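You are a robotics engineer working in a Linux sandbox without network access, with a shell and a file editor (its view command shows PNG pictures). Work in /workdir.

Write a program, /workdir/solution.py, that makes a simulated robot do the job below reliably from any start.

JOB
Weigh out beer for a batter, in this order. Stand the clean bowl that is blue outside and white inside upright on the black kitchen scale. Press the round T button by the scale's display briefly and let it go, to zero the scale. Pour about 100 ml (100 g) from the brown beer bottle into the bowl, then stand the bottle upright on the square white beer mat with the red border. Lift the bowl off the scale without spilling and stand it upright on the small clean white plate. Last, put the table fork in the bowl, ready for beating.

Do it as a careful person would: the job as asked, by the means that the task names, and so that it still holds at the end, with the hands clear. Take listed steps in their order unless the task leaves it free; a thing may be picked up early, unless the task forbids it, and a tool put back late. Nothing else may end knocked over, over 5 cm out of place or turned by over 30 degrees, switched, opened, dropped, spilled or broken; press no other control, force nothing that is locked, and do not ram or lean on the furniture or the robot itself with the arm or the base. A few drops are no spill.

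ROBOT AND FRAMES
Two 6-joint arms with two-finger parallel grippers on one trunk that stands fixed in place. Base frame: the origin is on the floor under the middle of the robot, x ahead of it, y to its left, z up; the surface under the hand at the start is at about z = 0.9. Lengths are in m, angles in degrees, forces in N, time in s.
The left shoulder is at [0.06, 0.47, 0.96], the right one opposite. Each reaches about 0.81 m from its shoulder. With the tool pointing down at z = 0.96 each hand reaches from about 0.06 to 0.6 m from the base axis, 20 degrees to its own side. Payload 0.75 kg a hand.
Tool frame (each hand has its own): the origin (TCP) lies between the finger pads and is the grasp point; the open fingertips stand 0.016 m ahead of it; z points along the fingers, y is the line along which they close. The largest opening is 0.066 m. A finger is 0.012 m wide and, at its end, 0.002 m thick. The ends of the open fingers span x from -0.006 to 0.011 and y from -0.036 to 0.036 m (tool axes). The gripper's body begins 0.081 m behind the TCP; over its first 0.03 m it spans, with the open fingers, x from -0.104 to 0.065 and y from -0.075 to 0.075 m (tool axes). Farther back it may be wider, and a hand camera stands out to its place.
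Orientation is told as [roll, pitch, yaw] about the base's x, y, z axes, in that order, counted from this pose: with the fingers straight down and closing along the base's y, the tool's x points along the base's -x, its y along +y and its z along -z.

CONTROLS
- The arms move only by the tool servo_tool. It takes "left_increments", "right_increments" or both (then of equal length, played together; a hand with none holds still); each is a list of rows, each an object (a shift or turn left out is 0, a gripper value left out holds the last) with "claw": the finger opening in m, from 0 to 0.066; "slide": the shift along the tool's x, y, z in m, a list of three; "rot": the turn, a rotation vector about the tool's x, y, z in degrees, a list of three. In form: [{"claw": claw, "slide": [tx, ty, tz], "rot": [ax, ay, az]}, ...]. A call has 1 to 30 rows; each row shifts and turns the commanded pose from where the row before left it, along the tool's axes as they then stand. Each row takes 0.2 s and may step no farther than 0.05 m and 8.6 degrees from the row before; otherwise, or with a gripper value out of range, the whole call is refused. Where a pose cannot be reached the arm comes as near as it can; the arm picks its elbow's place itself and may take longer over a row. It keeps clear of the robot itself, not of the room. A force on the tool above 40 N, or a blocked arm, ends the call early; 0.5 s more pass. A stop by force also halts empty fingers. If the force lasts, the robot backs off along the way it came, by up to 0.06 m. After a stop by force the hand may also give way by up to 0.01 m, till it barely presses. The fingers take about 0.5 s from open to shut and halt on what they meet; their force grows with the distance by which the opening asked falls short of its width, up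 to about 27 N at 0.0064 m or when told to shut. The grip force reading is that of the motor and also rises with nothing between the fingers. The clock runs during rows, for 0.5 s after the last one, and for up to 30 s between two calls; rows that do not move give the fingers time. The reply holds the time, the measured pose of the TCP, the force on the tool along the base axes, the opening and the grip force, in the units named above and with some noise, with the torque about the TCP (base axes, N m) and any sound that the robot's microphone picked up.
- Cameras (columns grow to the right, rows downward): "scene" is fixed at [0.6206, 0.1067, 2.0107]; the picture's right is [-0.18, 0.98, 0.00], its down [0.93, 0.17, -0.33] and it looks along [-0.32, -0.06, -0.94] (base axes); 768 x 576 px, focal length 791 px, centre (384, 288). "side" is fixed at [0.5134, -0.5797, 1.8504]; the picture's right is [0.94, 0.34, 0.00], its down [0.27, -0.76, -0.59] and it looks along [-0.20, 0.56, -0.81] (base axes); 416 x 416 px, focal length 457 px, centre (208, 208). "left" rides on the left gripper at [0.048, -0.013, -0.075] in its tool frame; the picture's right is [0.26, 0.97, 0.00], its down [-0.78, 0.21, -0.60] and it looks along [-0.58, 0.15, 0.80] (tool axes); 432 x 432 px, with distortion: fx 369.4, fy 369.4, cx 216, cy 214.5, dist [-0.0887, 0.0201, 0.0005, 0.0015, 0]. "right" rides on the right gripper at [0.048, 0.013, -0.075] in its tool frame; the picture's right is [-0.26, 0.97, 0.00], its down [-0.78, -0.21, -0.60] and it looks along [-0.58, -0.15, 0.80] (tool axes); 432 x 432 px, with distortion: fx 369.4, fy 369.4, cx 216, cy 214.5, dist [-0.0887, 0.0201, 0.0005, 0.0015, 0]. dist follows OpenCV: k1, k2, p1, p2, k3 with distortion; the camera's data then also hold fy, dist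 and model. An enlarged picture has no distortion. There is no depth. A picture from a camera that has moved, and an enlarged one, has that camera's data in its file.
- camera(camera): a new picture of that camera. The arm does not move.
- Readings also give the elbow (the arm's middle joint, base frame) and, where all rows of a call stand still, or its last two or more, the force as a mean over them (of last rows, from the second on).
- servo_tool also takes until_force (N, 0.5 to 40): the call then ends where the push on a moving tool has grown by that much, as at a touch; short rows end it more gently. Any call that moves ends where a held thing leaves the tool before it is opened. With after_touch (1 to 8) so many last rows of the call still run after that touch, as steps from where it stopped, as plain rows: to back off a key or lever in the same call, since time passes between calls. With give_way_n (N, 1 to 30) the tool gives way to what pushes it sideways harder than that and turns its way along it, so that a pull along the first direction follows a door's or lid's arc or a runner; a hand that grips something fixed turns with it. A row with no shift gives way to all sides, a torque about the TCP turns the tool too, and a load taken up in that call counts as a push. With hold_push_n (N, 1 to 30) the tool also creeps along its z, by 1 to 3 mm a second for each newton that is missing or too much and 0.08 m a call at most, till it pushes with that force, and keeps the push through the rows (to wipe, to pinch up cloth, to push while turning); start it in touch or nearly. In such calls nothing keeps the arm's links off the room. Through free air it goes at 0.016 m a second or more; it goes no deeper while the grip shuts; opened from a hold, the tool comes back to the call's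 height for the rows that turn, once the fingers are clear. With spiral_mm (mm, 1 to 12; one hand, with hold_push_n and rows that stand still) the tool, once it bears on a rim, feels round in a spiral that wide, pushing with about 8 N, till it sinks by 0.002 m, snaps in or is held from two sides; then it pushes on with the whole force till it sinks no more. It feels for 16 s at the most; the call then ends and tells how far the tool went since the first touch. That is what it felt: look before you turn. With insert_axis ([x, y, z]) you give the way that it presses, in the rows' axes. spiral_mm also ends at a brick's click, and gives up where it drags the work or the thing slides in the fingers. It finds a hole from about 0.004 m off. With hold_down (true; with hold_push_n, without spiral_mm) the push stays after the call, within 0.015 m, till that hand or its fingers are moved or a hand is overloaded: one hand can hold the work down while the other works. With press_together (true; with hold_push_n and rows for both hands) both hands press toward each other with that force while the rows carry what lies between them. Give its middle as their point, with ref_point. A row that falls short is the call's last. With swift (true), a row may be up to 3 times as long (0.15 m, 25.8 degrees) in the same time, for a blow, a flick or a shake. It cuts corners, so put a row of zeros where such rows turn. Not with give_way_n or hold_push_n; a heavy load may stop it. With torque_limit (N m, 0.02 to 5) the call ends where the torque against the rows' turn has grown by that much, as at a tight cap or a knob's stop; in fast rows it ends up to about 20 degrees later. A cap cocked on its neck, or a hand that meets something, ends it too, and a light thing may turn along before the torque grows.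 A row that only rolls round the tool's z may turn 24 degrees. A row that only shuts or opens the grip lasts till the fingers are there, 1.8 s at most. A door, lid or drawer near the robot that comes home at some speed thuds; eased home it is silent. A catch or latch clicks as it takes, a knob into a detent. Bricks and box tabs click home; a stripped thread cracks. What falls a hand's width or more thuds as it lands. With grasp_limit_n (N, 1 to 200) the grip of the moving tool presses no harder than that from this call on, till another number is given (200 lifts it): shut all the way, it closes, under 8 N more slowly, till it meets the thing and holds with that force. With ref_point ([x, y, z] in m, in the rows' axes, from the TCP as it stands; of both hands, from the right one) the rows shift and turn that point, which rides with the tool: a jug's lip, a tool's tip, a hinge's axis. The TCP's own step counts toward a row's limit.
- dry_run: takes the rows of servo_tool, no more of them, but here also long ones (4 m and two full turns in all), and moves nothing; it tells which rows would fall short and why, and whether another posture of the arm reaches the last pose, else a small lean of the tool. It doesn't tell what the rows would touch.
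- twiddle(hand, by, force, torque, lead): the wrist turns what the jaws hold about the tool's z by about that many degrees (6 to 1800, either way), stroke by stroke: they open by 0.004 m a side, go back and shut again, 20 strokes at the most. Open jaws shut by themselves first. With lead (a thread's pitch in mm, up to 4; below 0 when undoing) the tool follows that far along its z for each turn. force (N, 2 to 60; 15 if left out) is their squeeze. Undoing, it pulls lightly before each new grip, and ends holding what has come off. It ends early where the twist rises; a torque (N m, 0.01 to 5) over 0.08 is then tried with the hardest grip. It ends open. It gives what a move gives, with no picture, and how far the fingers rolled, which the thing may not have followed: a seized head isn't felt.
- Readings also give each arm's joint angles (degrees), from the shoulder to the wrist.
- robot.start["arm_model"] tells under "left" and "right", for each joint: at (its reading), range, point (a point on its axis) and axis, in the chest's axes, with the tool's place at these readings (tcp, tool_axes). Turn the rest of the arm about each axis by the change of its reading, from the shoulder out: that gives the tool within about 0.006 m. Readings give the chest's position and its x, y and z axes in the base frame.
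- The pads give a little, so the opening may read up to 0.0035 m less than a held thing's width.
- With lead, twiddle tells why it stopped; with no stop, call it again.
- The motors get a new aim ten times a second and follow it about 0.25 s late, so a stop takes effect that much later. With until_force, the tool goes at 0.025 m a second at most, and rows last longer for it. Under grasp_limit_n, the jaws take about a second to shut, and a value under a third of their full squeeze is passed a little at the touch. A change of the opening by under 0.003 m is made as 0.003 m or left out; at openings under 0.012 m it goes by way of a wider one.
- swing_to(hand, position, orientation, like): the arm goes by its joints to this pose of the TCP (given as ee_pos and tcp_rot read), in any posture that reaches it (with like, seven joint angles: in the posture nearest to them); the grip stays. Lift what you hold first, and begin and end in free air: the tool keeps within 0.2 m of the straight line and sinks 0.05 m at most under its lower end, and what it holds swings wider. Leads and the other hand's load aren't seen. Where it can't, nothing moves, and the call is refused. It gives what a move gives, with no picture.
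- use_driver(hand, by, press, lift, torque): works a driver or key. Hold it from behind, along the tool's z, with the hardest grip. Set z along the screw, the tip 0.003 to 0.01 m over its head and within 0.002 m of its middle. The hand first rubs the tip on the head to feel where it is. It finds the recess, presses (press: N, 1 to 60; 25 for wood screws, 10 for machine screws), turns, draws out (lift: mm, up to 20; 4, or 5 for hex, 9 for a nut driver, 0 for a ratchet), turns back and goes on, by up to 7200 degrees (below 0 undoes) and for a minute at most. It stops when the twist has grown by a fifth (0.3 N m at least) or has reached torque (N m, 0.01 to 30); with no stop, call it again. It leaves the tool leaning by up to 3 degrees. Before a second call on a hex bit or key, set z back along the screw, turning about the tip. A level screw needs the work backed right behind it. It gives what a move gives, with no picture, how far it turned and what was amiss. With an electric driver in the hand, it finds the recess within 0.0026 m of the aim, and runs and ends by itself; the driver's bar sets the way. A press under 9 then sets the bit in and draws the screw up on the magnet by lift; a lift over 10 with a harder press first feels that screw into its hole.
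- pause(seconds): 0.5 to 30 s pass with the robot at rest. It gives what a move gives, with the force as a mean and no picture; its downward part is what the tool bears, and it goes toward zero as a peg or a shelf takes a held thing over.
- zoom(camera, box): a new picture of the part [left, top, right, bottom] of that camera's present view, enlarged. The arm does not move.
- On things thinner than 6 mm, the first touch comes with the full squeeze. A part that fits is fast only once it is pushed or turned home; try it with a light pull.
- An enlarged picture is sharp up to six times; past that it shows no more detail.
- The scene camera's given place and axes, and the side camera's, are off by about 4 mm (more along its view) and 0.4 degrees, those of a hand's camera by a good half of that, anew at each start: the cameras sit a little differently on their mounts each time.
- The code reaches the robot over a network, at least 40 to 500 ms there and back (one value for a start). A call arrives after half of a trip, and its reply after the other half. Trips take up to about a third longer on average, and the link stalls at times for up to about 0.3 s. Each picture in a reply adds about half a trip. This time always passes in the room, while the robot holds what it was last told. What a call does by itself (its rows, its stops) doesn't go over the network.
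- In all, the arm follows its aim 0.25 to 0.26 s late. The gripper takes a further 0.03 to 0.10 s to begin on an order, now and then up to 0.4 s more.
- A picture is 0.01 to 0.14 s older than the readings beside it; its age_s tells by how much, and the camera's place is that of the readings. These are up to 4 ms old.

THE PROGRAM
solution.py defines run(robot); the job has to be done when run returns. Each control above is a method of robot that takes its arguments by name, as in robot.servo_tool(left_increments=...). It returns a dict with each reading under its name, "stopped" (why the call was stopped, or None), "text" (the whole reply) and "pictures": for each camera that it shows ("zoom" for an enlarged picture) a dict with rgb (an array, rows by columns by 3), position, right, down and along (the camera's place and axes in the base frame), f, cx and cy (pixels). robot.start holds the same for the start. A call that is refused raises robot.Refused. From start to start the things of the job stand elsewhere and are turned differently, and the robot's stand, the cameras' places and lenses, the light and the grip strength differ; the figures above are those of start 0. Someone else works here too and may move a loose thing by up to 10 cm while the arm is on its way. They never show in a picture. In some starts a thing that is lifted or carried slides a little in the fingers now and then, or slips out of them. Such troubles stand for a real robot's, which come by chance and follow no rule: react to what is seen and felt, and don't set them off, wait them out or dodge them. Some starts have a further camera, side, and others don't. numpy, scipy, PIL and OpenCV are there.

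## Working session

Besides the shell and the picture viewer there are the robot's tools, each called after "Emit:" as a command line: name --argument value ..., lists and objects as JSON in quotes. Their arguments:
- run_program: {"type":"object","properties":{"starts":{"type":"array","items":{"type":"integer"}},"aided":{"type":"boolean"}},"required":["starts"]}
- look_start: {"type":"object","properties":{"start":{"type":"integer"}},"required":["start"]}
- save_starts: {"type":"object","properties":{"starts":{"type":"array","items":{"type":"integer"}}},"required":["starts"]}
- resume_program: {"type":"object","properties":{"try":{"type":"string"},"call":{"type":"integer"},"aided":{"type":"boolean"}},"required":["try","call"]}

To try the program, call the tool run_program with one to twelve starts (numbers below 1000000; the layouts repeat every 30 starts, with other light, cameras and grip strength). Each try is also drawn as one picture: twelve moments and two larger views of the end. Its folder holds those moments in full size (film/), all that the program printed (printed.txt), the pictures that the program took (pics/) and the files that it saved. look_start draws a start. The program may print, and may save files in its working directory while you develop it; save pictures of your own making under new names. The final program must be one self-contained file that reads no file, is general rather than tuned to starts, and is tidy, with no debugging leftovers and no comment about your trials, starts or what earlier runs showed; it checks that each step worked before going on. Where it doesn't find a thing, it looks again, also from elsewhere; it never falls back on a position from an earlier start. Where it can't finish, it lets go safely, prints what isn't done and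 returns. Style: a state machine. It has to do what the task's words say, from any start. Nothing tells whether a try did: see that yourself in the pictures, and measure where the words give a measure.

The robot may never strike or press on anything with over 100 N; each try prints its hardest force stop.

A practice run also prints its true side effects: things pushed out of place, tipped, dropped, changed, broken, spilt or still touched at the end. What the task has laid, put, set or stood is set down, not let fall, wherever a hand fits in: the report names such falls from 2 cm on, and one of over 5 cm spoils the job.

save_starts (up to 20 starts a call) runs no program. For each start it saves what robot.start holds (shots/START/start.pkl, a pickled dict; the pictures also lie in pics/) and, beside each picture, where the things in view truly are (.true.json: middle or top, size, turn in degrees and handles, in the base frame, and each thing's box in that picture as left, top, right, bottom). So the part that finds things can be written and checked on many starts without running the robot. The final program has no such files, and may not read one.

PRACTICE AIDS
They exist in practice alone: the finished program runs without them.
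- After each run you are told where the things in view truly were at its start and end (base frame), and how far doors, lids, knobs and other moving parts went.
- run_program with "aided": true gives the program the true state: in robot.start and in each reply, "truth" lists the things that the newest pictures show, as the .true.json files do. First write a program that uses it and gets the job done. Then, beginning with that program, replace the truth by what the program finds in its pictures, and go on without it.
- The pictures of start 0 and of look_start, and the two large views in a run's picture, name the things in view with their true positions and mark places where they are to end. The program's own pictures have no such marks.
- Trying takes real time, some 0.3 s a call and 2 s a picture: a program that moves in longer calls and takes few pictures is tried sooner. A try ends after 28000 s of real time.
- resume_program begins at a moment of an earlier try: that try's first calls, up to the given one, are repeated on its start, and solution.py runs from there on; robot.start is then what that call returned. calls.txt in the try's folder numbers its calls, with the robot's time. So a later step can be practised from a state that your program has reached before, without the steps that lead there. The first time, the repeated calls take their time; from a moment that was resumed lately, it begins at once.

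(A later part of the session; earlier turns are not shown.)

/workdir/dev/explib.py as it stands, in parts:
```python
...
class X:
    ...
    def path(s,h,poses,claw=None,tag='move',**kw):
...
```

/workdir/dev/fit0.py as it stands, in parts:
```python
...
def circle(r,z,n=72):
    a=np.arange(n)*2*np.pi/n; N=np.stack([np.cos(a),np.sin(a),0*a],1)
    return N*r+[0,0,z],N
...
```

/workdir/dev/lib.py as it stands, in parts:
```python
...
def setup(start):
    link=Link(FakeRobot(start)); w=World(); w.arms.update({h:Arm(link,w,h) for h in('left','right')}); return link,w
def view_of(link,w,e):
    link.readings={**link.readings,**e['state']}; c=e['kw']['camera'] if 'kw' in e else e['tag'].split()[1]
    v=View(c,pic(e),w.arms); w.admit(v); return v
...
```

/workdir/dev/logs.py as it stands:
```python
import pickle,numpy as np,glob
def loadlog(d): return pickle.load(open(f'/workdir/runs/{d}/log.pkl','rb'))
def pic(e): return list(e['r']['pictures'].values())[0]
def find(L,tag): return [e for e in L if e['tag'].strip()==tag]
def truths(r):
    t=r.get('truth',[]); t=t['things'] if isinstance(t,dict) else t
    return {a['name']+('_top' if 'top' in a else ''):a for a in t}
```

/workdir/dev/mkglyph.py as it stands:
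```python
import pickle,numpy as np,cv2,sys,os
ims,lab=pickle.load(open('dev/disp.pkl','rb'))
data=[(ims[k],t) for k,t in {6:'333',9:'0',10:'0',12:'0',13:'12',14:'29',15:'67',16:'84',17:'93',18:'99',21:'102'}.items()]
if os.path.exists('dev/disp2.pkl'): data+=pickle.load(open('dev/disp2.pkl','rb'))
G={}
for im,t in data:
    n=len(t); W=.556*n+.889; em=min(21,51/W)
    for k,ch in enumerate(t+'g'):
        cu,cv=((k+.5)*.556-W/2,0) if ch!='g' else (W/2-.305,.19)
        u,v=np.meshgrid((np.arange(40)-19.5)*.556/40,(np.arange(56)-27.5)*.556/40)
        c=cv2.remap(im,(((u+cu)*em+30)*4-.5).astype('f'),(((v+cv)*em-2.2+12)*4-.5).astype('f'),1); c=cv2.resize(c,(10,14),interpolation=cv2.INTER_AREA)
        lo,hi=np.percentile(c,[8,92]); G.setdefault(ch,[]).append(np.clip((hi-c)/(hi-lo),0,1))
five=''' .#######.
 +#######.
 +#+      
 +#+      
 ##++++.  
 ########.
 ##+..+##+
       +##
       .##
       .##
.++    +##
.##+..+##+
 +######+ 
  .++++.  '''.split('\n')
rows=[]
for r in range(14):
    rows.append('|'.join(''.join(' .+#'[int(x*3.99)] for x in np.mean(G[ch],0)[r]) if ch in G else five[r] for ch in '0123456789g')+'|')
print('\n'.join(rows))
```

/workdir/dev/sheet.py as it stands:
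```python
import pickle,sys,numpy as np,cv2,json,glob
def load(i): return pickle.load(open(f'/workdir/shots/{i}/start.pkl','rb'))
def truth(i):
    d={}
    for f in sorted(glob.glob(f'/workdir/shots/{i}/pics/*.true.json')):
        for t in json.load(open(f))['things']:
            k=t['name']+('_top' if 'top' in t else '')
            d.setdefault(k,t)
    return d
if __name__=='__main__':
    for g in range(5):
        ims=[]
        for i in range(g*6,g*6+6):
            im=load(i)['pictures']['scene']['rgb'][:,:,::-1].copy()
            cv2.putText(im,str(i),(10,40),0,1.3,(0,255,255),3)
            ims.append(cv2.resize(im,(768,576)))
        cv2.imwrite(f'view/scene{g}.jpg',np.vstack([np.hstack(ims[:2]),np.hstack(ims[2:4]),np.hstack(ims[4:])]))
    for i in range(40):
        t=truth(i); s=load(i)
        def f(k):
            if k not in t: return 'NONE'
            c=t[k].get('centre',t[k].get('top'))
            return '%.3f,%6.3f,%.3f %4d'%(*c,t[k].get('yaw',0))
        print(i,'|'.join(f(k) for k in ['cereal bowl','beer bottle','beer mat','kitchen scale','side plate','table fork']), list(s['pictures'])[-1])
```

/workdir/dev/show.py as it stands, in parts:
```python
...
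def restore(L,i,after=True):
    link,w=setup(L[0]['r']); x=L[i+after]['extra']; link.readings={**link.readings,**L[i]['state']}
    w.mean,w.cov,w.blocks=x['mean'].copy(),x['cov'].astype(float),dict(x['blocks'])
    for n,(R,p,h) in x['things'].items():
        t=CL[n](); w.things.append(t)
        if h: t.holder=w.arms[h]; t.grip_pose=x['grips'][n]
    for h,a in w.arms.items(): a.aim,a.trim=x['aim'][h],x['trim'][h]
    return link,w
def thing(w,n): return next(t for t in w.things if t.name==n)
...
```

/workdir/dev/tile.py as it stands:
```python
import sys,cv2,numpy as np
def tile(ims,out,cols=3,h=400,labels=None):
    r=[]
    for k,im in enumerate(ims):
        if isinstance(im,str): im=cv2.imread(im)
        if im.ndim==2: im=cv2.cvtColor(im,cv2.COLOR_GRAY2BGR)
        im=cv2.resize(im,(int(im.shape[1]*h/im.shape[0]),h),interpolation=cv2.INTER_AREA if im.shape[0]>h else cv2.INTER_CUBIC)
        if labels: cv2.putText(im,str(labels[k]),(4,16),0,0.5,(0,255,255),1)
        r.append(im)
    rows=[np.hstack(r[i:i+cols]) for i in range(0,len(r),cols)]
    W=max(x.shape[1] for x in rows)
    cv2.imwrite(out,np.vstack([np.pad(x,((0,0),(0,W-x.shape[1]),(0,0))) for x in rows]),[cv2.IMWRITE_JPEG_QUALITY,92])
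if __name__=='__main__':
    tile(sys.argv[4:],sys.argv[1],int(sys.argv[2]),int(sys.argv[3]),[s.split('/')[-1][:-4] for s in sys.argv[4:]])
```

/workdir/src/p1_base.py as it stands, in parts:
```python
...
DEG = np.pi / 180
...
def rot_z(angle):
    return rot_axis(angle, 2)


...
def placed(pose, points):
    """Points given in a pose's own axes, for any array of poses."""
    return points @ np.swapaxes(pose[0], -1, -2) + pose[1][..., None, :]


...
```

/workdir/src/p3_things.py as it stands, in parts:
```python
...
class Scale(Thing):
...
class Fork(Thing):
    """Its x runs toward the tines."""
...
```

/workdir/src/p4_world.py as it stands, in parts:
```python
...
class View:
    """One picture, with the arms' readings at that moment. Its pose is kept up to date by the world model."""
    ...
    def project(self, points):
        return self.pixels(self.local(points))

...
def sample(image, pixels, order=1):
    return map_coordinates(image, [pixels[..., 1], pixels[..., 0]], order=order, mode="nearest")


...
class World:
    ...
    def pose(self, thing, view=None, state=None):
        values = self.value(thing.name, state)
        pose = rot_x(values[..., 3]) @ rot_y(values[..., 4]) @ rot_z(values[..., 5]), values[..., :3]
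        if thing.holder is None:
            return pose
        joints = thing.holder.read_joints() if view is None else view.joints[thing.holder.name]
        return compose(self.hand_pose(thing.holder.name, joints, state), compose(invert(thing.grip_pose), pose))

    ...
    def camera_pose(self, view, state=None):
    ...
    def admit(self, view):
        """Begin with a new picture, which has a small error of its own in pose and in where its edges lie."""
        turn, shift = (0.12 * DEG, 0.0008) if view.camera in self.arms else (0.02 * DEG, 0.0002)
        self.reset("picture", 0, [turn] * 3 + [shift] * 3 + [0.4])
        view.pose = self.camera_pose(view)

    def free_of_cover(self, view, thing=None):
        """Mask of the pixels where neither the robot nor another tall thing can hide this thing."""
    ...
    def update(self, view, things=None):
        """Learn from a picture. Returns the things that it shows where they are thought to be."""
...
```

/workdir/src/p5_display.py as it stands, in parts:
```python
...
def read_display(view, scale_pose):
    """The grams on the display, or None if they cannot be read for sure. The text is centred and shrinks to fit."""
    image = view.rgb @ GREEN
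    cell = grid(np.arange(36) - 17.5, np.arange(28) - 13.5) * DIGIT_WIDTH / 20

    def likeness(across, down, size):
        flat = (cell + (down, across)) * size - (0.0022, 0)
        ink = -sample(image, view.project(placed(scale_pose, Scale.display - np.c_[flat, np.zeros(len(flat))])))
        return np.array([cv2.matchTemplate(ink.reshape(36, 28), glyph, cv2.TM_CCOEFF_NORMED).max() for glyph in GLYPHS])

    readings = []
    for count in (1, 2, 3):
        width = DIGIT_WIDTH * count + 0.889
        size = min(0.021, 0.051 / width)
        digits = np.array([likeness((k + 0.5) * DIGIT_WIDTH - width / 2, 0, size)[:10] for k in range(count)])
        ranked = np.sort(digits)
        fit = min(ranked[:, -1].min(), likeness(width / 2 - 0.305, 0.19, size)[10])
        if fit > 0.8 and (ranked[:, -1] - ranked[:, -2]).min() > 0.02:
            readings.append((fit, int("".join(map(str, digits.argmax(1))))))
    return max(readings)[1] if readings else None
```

```bash
cd /workdir; ls runs/008_start2/pics | head -12; python3 - <<'E'
import os,glob,numpy as np
for s in (0,2,5):
    d=f'runs/008_start{s}'
    calls={int(l.split()[0]):(float(l.split()[1]),l.split()[3]) for l in open(d+'/calls.txt') if l.split() and l.split()[0].isdigit()}
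    fs=sorted(glob.glob(d+'/pics/*.png'),key=os.path.getmtime)[4:]
    pc=[k for k in sorted(calls) if calls[k][1] in('camera','zoom')]
    print(len(fs),len(pc))
    n=min(len(fs),len(pc)); t=np.array([os.path.getmtime(f) for f in fs[-n:]]); sim=np.array([calls[k][0] for k in pc[-n:]]); k=np.array(pc[-n:])
    dt,ds,dk=np.diff(t),np.diff(sim),np.diff(k)
    print(np.linalg.lstsq(np.c_[ds,dk-1,np.ones(n-1)],dt,rcond=None)[0].round(2)); print([(round(a),round(b)) for a,b in zip(ds,dt)])
E
```

```text
000_left.json
000_left.png
000_right.json
000_right.png
000_scene.json
000_scene.png
000_side.json
000_side.png
004_scene.json
004_scene.png
005_zoom.json
005_zoom.png
92 92
[0. 0. 0.]
[(0, 0), (2, 0), (2, 0), (0, 0), (1, 0), (5, 0), (3, 0), (7, 0), (14, 0), (5, 0), (8, 0), (0, 0), (0, 0), (19, 0), (15, 0), (19, 0), (0, 0), (3, 0), (4, 0), (11, 0), (7, 0), (0, 0), (15, 0), (4, 0), (2, 0), (6, 0), (9, 0), (0, 0), (0, 0), (5, 0), (1, 0), (1, 0), (1, 0), (1, 0), (1, 0), (1, 0), (1, 0), (1, 0), (1, 0), (1, 0), (1, 0), (1, 0), (1, 0), (1, 0), (1, 0), (1, 0), (1, 0), (1, 0), (1, 0), (1, 0), (1, 0), (1, 0), (1, 0), (1, 0), (1, 0), (1, 0), (1, 0), (1, 0), (1, 0), (0, 0), (4, 0), (6, 0), (0, 0), (10, 0), (9, 0), (24, 0), (0, 0), (0, 0), (0, 0), (21, 0), (12, 0), (16, 0), (0, 0), (8, 0), (0, 0), (0, 0), (0, 0), (0, 0), (0, 0), (8, 0), (6, 0), (7, 0), (6, 0), (10, 0), (2, 0), (5, 0), (0, 0), (0, 0), (0, 0), (0, 0), (0, 0)]
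152 152
[0. 0. 0.]
[(0, 0), (2, 0), (2, 0), (1, 0), (1, 0), (5, 0), (3, 0), (7, 0), (14, 0), (4, 0), (7, 0), (0, 0), (0, 0), (31, 0), (17, 0), (15, 0), (0, 0), (15, 0), (4, 0), (11, 0), (6, 0), (0, 0), (18, 0), (4, 0), (3, 0), (13, 0), (0, 0), (0, 0), (0, 0), (0, 0), (14, 0), (0, 0), (0, 0), (0, 0), (0, 0), (0, 0), (0, 0), (18, 0), (2, 0), (4, 0), (8, 0), (9, 0), (0, 0), (0, 0), (5, 0), (1, 0), (1, 0), (1, 0), (1, 0), (1, 0), (1, 0), (1, 0), (1, 0), (1, 0), (1, 0), (1, 0), (1, 0), (1, 0), (1, 0), (1, 0), (1, 0), (1, 0), (1, 0), (1, 0), (1, 0), (1, 0), (1, 0), (0, 0), (9, 0), (0, 0), (0, 0), (0, 0), (6, 0), (0, 0), (0, 0), (0, 0), (0, 0), (9, 0), (0, 0), (0, 0), (5, 0), (1, 0), (1, 0), (1, 0), (1, 0), (1, 0), (1, 0), (1, 0), (1, 0), (1, 0), (1, 0), (1, 0), (1, 0), (1, 0), (1, 0), (1, 0), (1, 0), (1, 0), (1, 0), (1, 0), (1, 0), (1, 0), (1, 0), (1, 0), (1, 0), (1, 0), (1, 0), (1, 0), (1, 0), (1, 0), (1, 0), (1, 0), (1, 0), (1, 0), (1, 0), (1, 0), (1, 0), (1, 0), (1, 0), (1, 0), (3, 0), (6, 0), (0, 0), (10, 0), (9, 0), (15, 0), (0, 0), (0, 0), (0, 0), (18, 0), (13, 0), (16, 0), (0, 0), (9, 0), (0, 0), (0, 0), (0, 0), (0, 0), (0, 0), (8, 0), (6, 0), (8, 0), (6, 0), (10, 0), (2, 0), (5, 0), (0, 0), (0, 0), (0, 0), (0, 0), (0, 0)]
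91 91
[0. 0. 0.]
[(1, 0), (2, 0), (2, 0), (1, 0), (1, 0), (5, 0), (4, 0), (7, 0), (15, 0), (4, 0), (6, 0), (0, 0), (0, 0), (19, 0), (17, 0), (18, 0), (0, 0), (3, 0), (4, 0), (13, 0), (7, 0), (0, 0), (19, 0), (3, 0), (1, 0), (7, 0), (10, 0), (0, 0), (0, 0), (5, 0), (1, 0), (1, 0), (1, 0), (1, 0), (1, 0), (1, 0), (1, 0), (1, 0), (1, 0), (1, 0), (1, 0), (1, 0), (1, 0), (1, 0), (1, 0), (1, 0), (1, 0), (1, 0), (1, 0), (1, 0), (1, 0), (1, 0), (0, 0), (1, 0), (1, 0), (1, 0), (1, 0), (1, 0), (0, 0), (4, 0), (6, 0), (0, 0), (11, 0), (9, 0), (18, 0), (0, 0), (1, 0), (0, 0), (13, 0), (14, 0), (17, 0), (0, 0), (7, 0), (0, 0), (0, 0), (0, 0), (0, 0), (0, 0), (7, 0), (4, 0), (8, 0), (6, 0), (7, 0), (3, 0), (5, 0), (0, 0), (0, 0), (0, 0), (0, 0), (0, 0)]
```

```bash
cd /workdir; export OMP_NUM_THREADS=1; cat > dev/t24.py <<'E'
from show import *
u,v=np.meshgrid(np.arange(-.03,.03,.00025)+.000125,np.arange(-.012,.012,.00025)+.000125)
P=Scale.display+np.stack([-v,-u,0*u],-1); ims=[];lab=[]
for run in sys.argv[1:]:
    L=loadlog(run); zero=0
    for i,e in enumerate(L[:-1]):
        if e['extra'] and 'grams' in e['extra']['stack']:
            link,w=restore(L,i); vw=View(e['kw']['camera'],pic(e),w.arms); vw.pose=w.camera_pose(vw); sc=thing(w,'scale'); g=read_display(vw,w.pose(sc))
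            if g==0:
                zero+=1
                if zero>2: continue
            if lab and g==71==lab[-1]: continue
            w.update(vw,[sc]); ims.append(sample(vw.rgb[...,1],vw.project(placed(w.pose(sc),P.reshape(-1,3)))).reshape(u.shape)); lab.append(g)
pickle.dump((ims,lab),open('dev/disp_new.pkl','wb'))
tile([i.astype(np.uint8) for i in ims],'view/a.jpg',8,72,[f'{k}: {g}' for k,g in enumerate(lab)])
E
python3 dev/t24.py 008_start0 008_start2 008_start5
```

```text
(no output)
```

View /workdir/view/a.jpg

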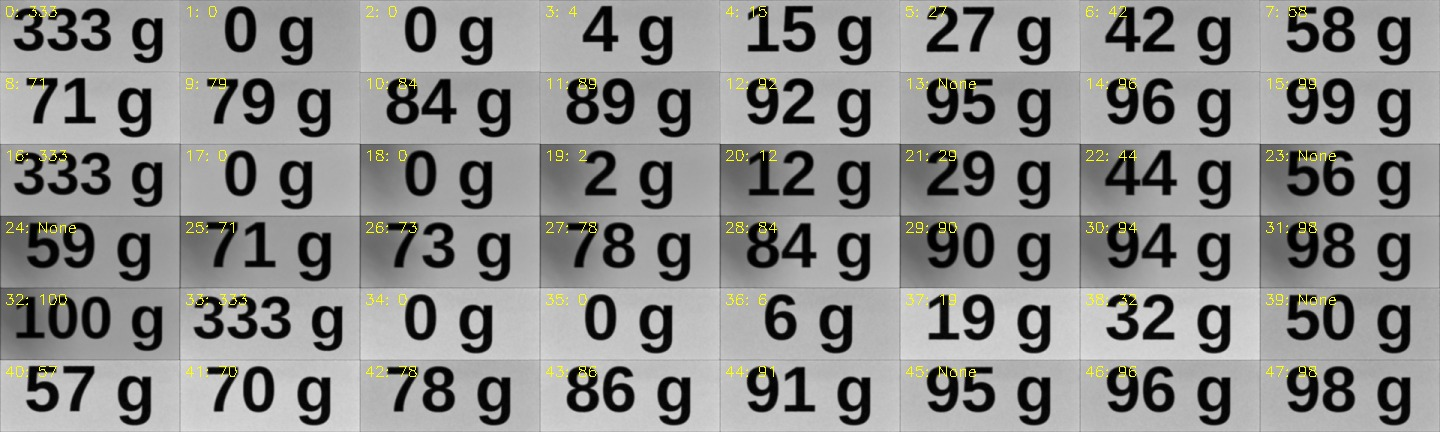

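```bash
cd /workdir; export OMP_NUM_THREADS=1; python3 - <<'E'
import pickle
ims,lab=pickle.load(open('dev/disp_new.pkl','rb'))
for k,g in {13:95,23:56,24:59,39:50,45:95}.items(): lab[k]=g
pickle.dump([(i,str(g)) for k,(i,g) in enumerate(zip(ims,lab)) if not 16<k<33],open('dev/disp2.pkl','wb'))
pickle.dump(lab,open('dev/disp_lab.pkl','wb'))
E
python3 dev/mkglyph.py > /tmp/art.txt; python3 - <<'E'
s=open('/workdir/src/p5_display.py').read()
a=s.index('"""\\\n')+5; b=s.index('"""\nGLYPHS')
s=s[:a]+open('/tmp/art.txt').read().rstrip('\n')+s[b:]
open('/workdir/src/p5_display.py','w').write(s)
E
cat /tmp/art.txt; sed -i 's/^        if fit > 0.8 and/        DEBUG(count,fit,ranked)\n&/' src/p5_display.py; cat > /tmp/t.py <<'E'
import sys; sys.path.insert(0,'/workdir/dev')
import lib
S=[]
lib.DEBUG=lambda c,f,r: S.append((round(float(f),2),round(float((r[:,-1]-r[:,-2]).min()),2)))
sys.argv=['','008_start0','008_start2','008_start5']
exec(open('/workdir/dev/t24.py').read())
print(lab==pickle.load(open('dev/disp_lab.pkl','rb')))
S=np.array(S).reshape(-1,3,2); o=np.argsort(-S[:,:,0],1); S=np.take_along_axis(S,o[:,:,None],1); print(S[:,0].min(0),S[:,1].max(0))
E
python3 /tmp/t.py; sed -i '/DEBUG/d' src/p5_display.py
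```

```text
   .+..   |   ...    |   .++.   |   ...    |     ...  | ........ |   .++.   |......... |   .++.   |   .+.    |  +##+.+#+|
 .#####+  |  +###.   | .#####+  | .#####+  |    +###  |.#######+ |  +#####  |######### | +######  | +#####.  | ###++###+|
 ###++##. | +####.   |.###++##+ | ###+###+ |   .####  |.##.....  | +##++##+ |.+++++### |.##+..##+ |.##+.###. |.##+  .##+|
.##.  ##+ |.#+.##.   |.##.  ### |.##   ### |   +####  |.##       |.##.  ... |      ##. |+##   ### |+##   ##+ |+##    ##+|
+##   +## |   .##.   |      +## |      +#+ |  .#++##  |.##       |.##       |     +#+  |+##   ##+ |##+   +## |+##    ##+|
+##   +## |   .##.   |     .##+ |     .##. |  ## +##  |.##+###+  |+##.+++.  |    .##   | ##+..##. |##+   +## |+##    ##+|
+##   .## |   .##.   |    .###  |   +###.  | +#. .##  |+#######+ |+#######. |    ##+   |  #####.  |+##. .### |+##    ##+|
+##   .## |   .##.   |   .###.  |   +###+  |.#+  .##  |.++.  ### |+##+ .### |   .##    | ###++##. | ######## |.##+  +##+|
+##   +## |   .##.   |  .##+    |      ##+ |##.  +##. |      .##.|+##   .## |   ##+    |+##   +## | .+##++## | +#######+|
.##   +## |   .##.   | .##+     |      .## |#########+|      .##.|+##   .## |  .##.    |##+   .##.|      +#+ |  +##+ ##+|
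.##.  ##+ |   .##.   |.##+      |+##   +## |+++++###+.|+#+   +## |.##.  +## |  +##     |###   +## |.++   ##+ |       ##+|
 +##++##. | .++###+. |+###+++++ |.###++##+ |     .##  |.##+.+##+ | ###.+##+ |  +##     |+##+..##+ |.##+.###  | +#+  .##.|
  #####.  |.########.|+######## | .#####+  |     .##  | +#####+  |  #####+  |  ##+     | +######  | +#####.  | +######+ |
   ...    | ........ | ........ |   ....   |      ..  |   ...    |   ....   |  ..      |   ....   |   ...    |  .++++.  |
True
[0.86 0.14] [0.39 0.18]
```

```bash
cd /workdir; export OMP_NUM_THREADS=1; python3 - <<'E'
import sys; sys.path.insert(0,'dev')
from lib import *
ims=[];lab=[]
for run in('008_start0','008_start2','008_start5'):
    L=loadlog(run)
    E=[(i,e) for i,e in enumerate(L) if 'fork_to' in e['tag'] and e['r'].get('pictures')]
    for i,e in [E[k] for k in (1,2,5,6,7)]: ims.append(cv2.resize(pic(e)['rgb'][:,:,::-1],(480,432))); lab.append(f"{i} {e['tag']}")
tile(ims,'view/a.jpg',5,380,lab)
E
```

```text
(no output)
```

View /workdir/view/a.jpg

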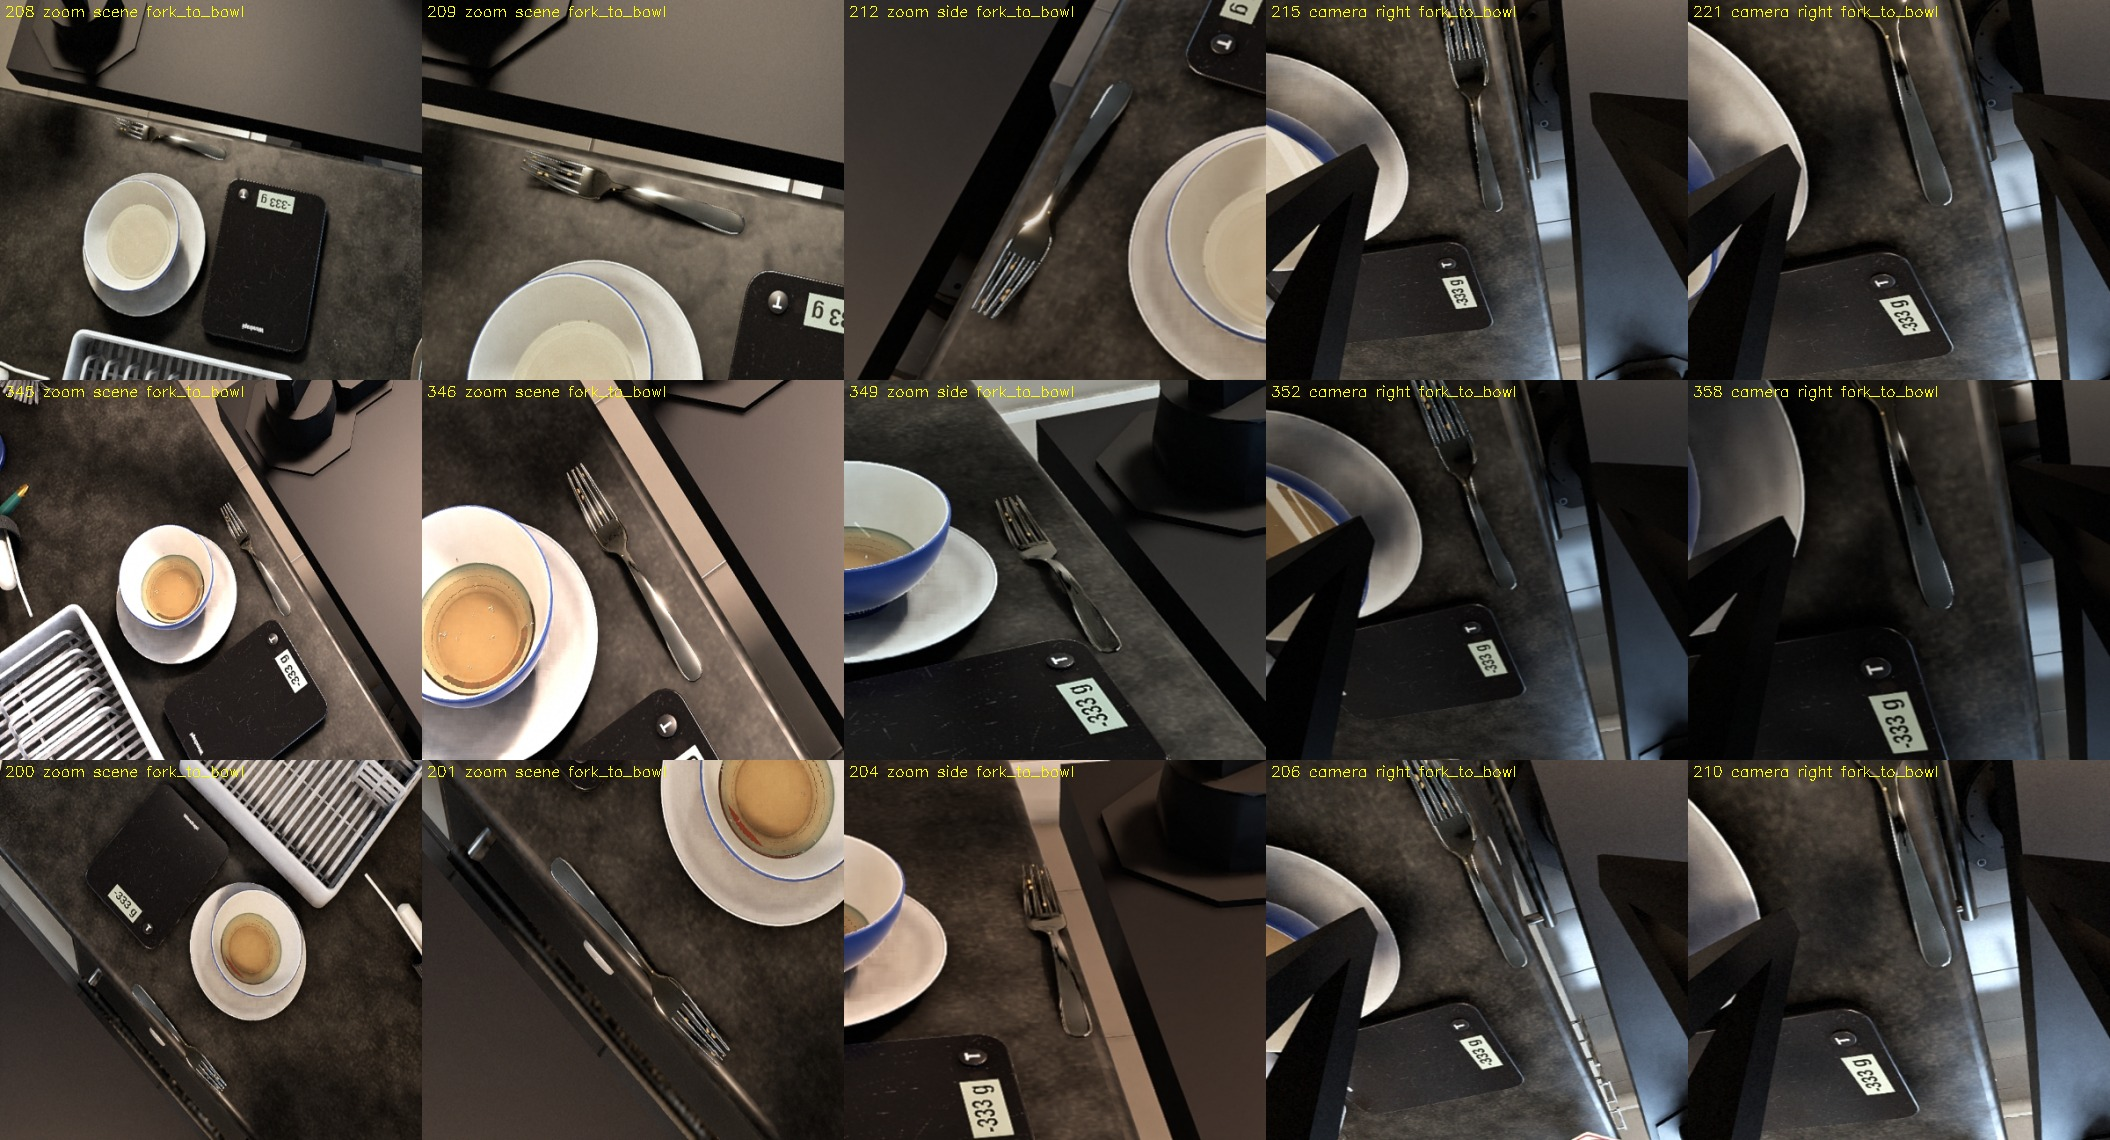

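```bash
cd /workdir; export OMP_NUM_THREADS=1; cat > dev/forkdata.py <<'E'
from show import *
def strip(v): v=copy.copy(v); return v
D=[]
for run in('008_start0','008_start2','008_start5'):
    L=loadlog(run); T=truth(int(run[9:]))['table fork']
    for i,e in enumerate(L):
        if 'fork_to' in e['tag'] and e['r'].get('pictures') and not e['extra']['things'].get('fork',(0,0,None))[2]:
            link,w=restore(L,i); v=View(e['kw']['camera'],pic(e),w.arms); w.admit(v); D.append((f"{run[4:]} {i} {e['tag'][:12]}",v,w.free_of_cover(v),T))
for s in(0,1,4):
    L=loadlog(f'004_start{s}'); link,w=setup(L[0]['r'] if 'arm_model' in L[0]['r'] else load(s)); T=truth(s)['table fork']
    for e in L[1:]:
        if 'table fork' in e['tag']: v=view_of(link,w,e); D.append((f"004 {s} {e['tag'][:10]}",v,w.free_of_cover(v),T))
for s in range(40):
    st=load(s); link,w=setup(st); T=truth(s).get('table fork')
    for c in('scene','side'):
        if c in st['pictures'] and T:
            v=View(c,st['pictures'][c],w.arms); w.admit(v); D.append((f'shot {s} {c}',v,w.free_of_cover(v),T))
for d in D: d[1].rgb=d[1].rgb.astype(np.float16)
pickle.dump([(n,v.__dict__,f,T) for n,v,f,T in D],open('dev/fork.pkl','wb')); print(len(D))
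E
python3 dev/forkdata.py; cat > dev/t25.py <<'E'
from lib import *
def data():
    for n,d,f,T in pickle.load(open('dev/fork.pkl','rb')):
        v=View.__new__(View); v.__dict__=d; v.rgb=v.rgb.astype(np.float32); yield n,v,f,T
if __name__=='__main__':
    ims=[];lab=[]
    u,w=np.meshgrid(np.arange(-.125,.125,.0005),np.arange(-.03,.03,.0005))
    for n,v,f,T in data():
        if 'shot' in n or 'camera s' in n: continue
        P=np.stack([u,w,np.interp(u,Fork.profile[:,0],Fork.profile[:,2])],-1)@rot_z(T['yaw']*DEG).T+[*T['centre'][:2],.9]
        px=v.project(P).astype('f'); im=cv2.remap(v.rgb[:,:,::-1],px[...,0],px[...,1],cv2.INTER_LINEAR); im=(255*np.clip(im/np.median(im[im>0])/4,0,1)**.6).astype(np.uint8)
        for x,h,z in Fork.profile:
            for s in(-1,1): cv2.circle(im,(int((x+.125)/.0005),int((s*h+.03)/.0005)),1,(0,255,0),-1)
        ims.append(im); lab.append(n)
    tile(ims,'view/a.jpg',4,120,lab)
E
python3 dev/t25.py
```

```text
110
```

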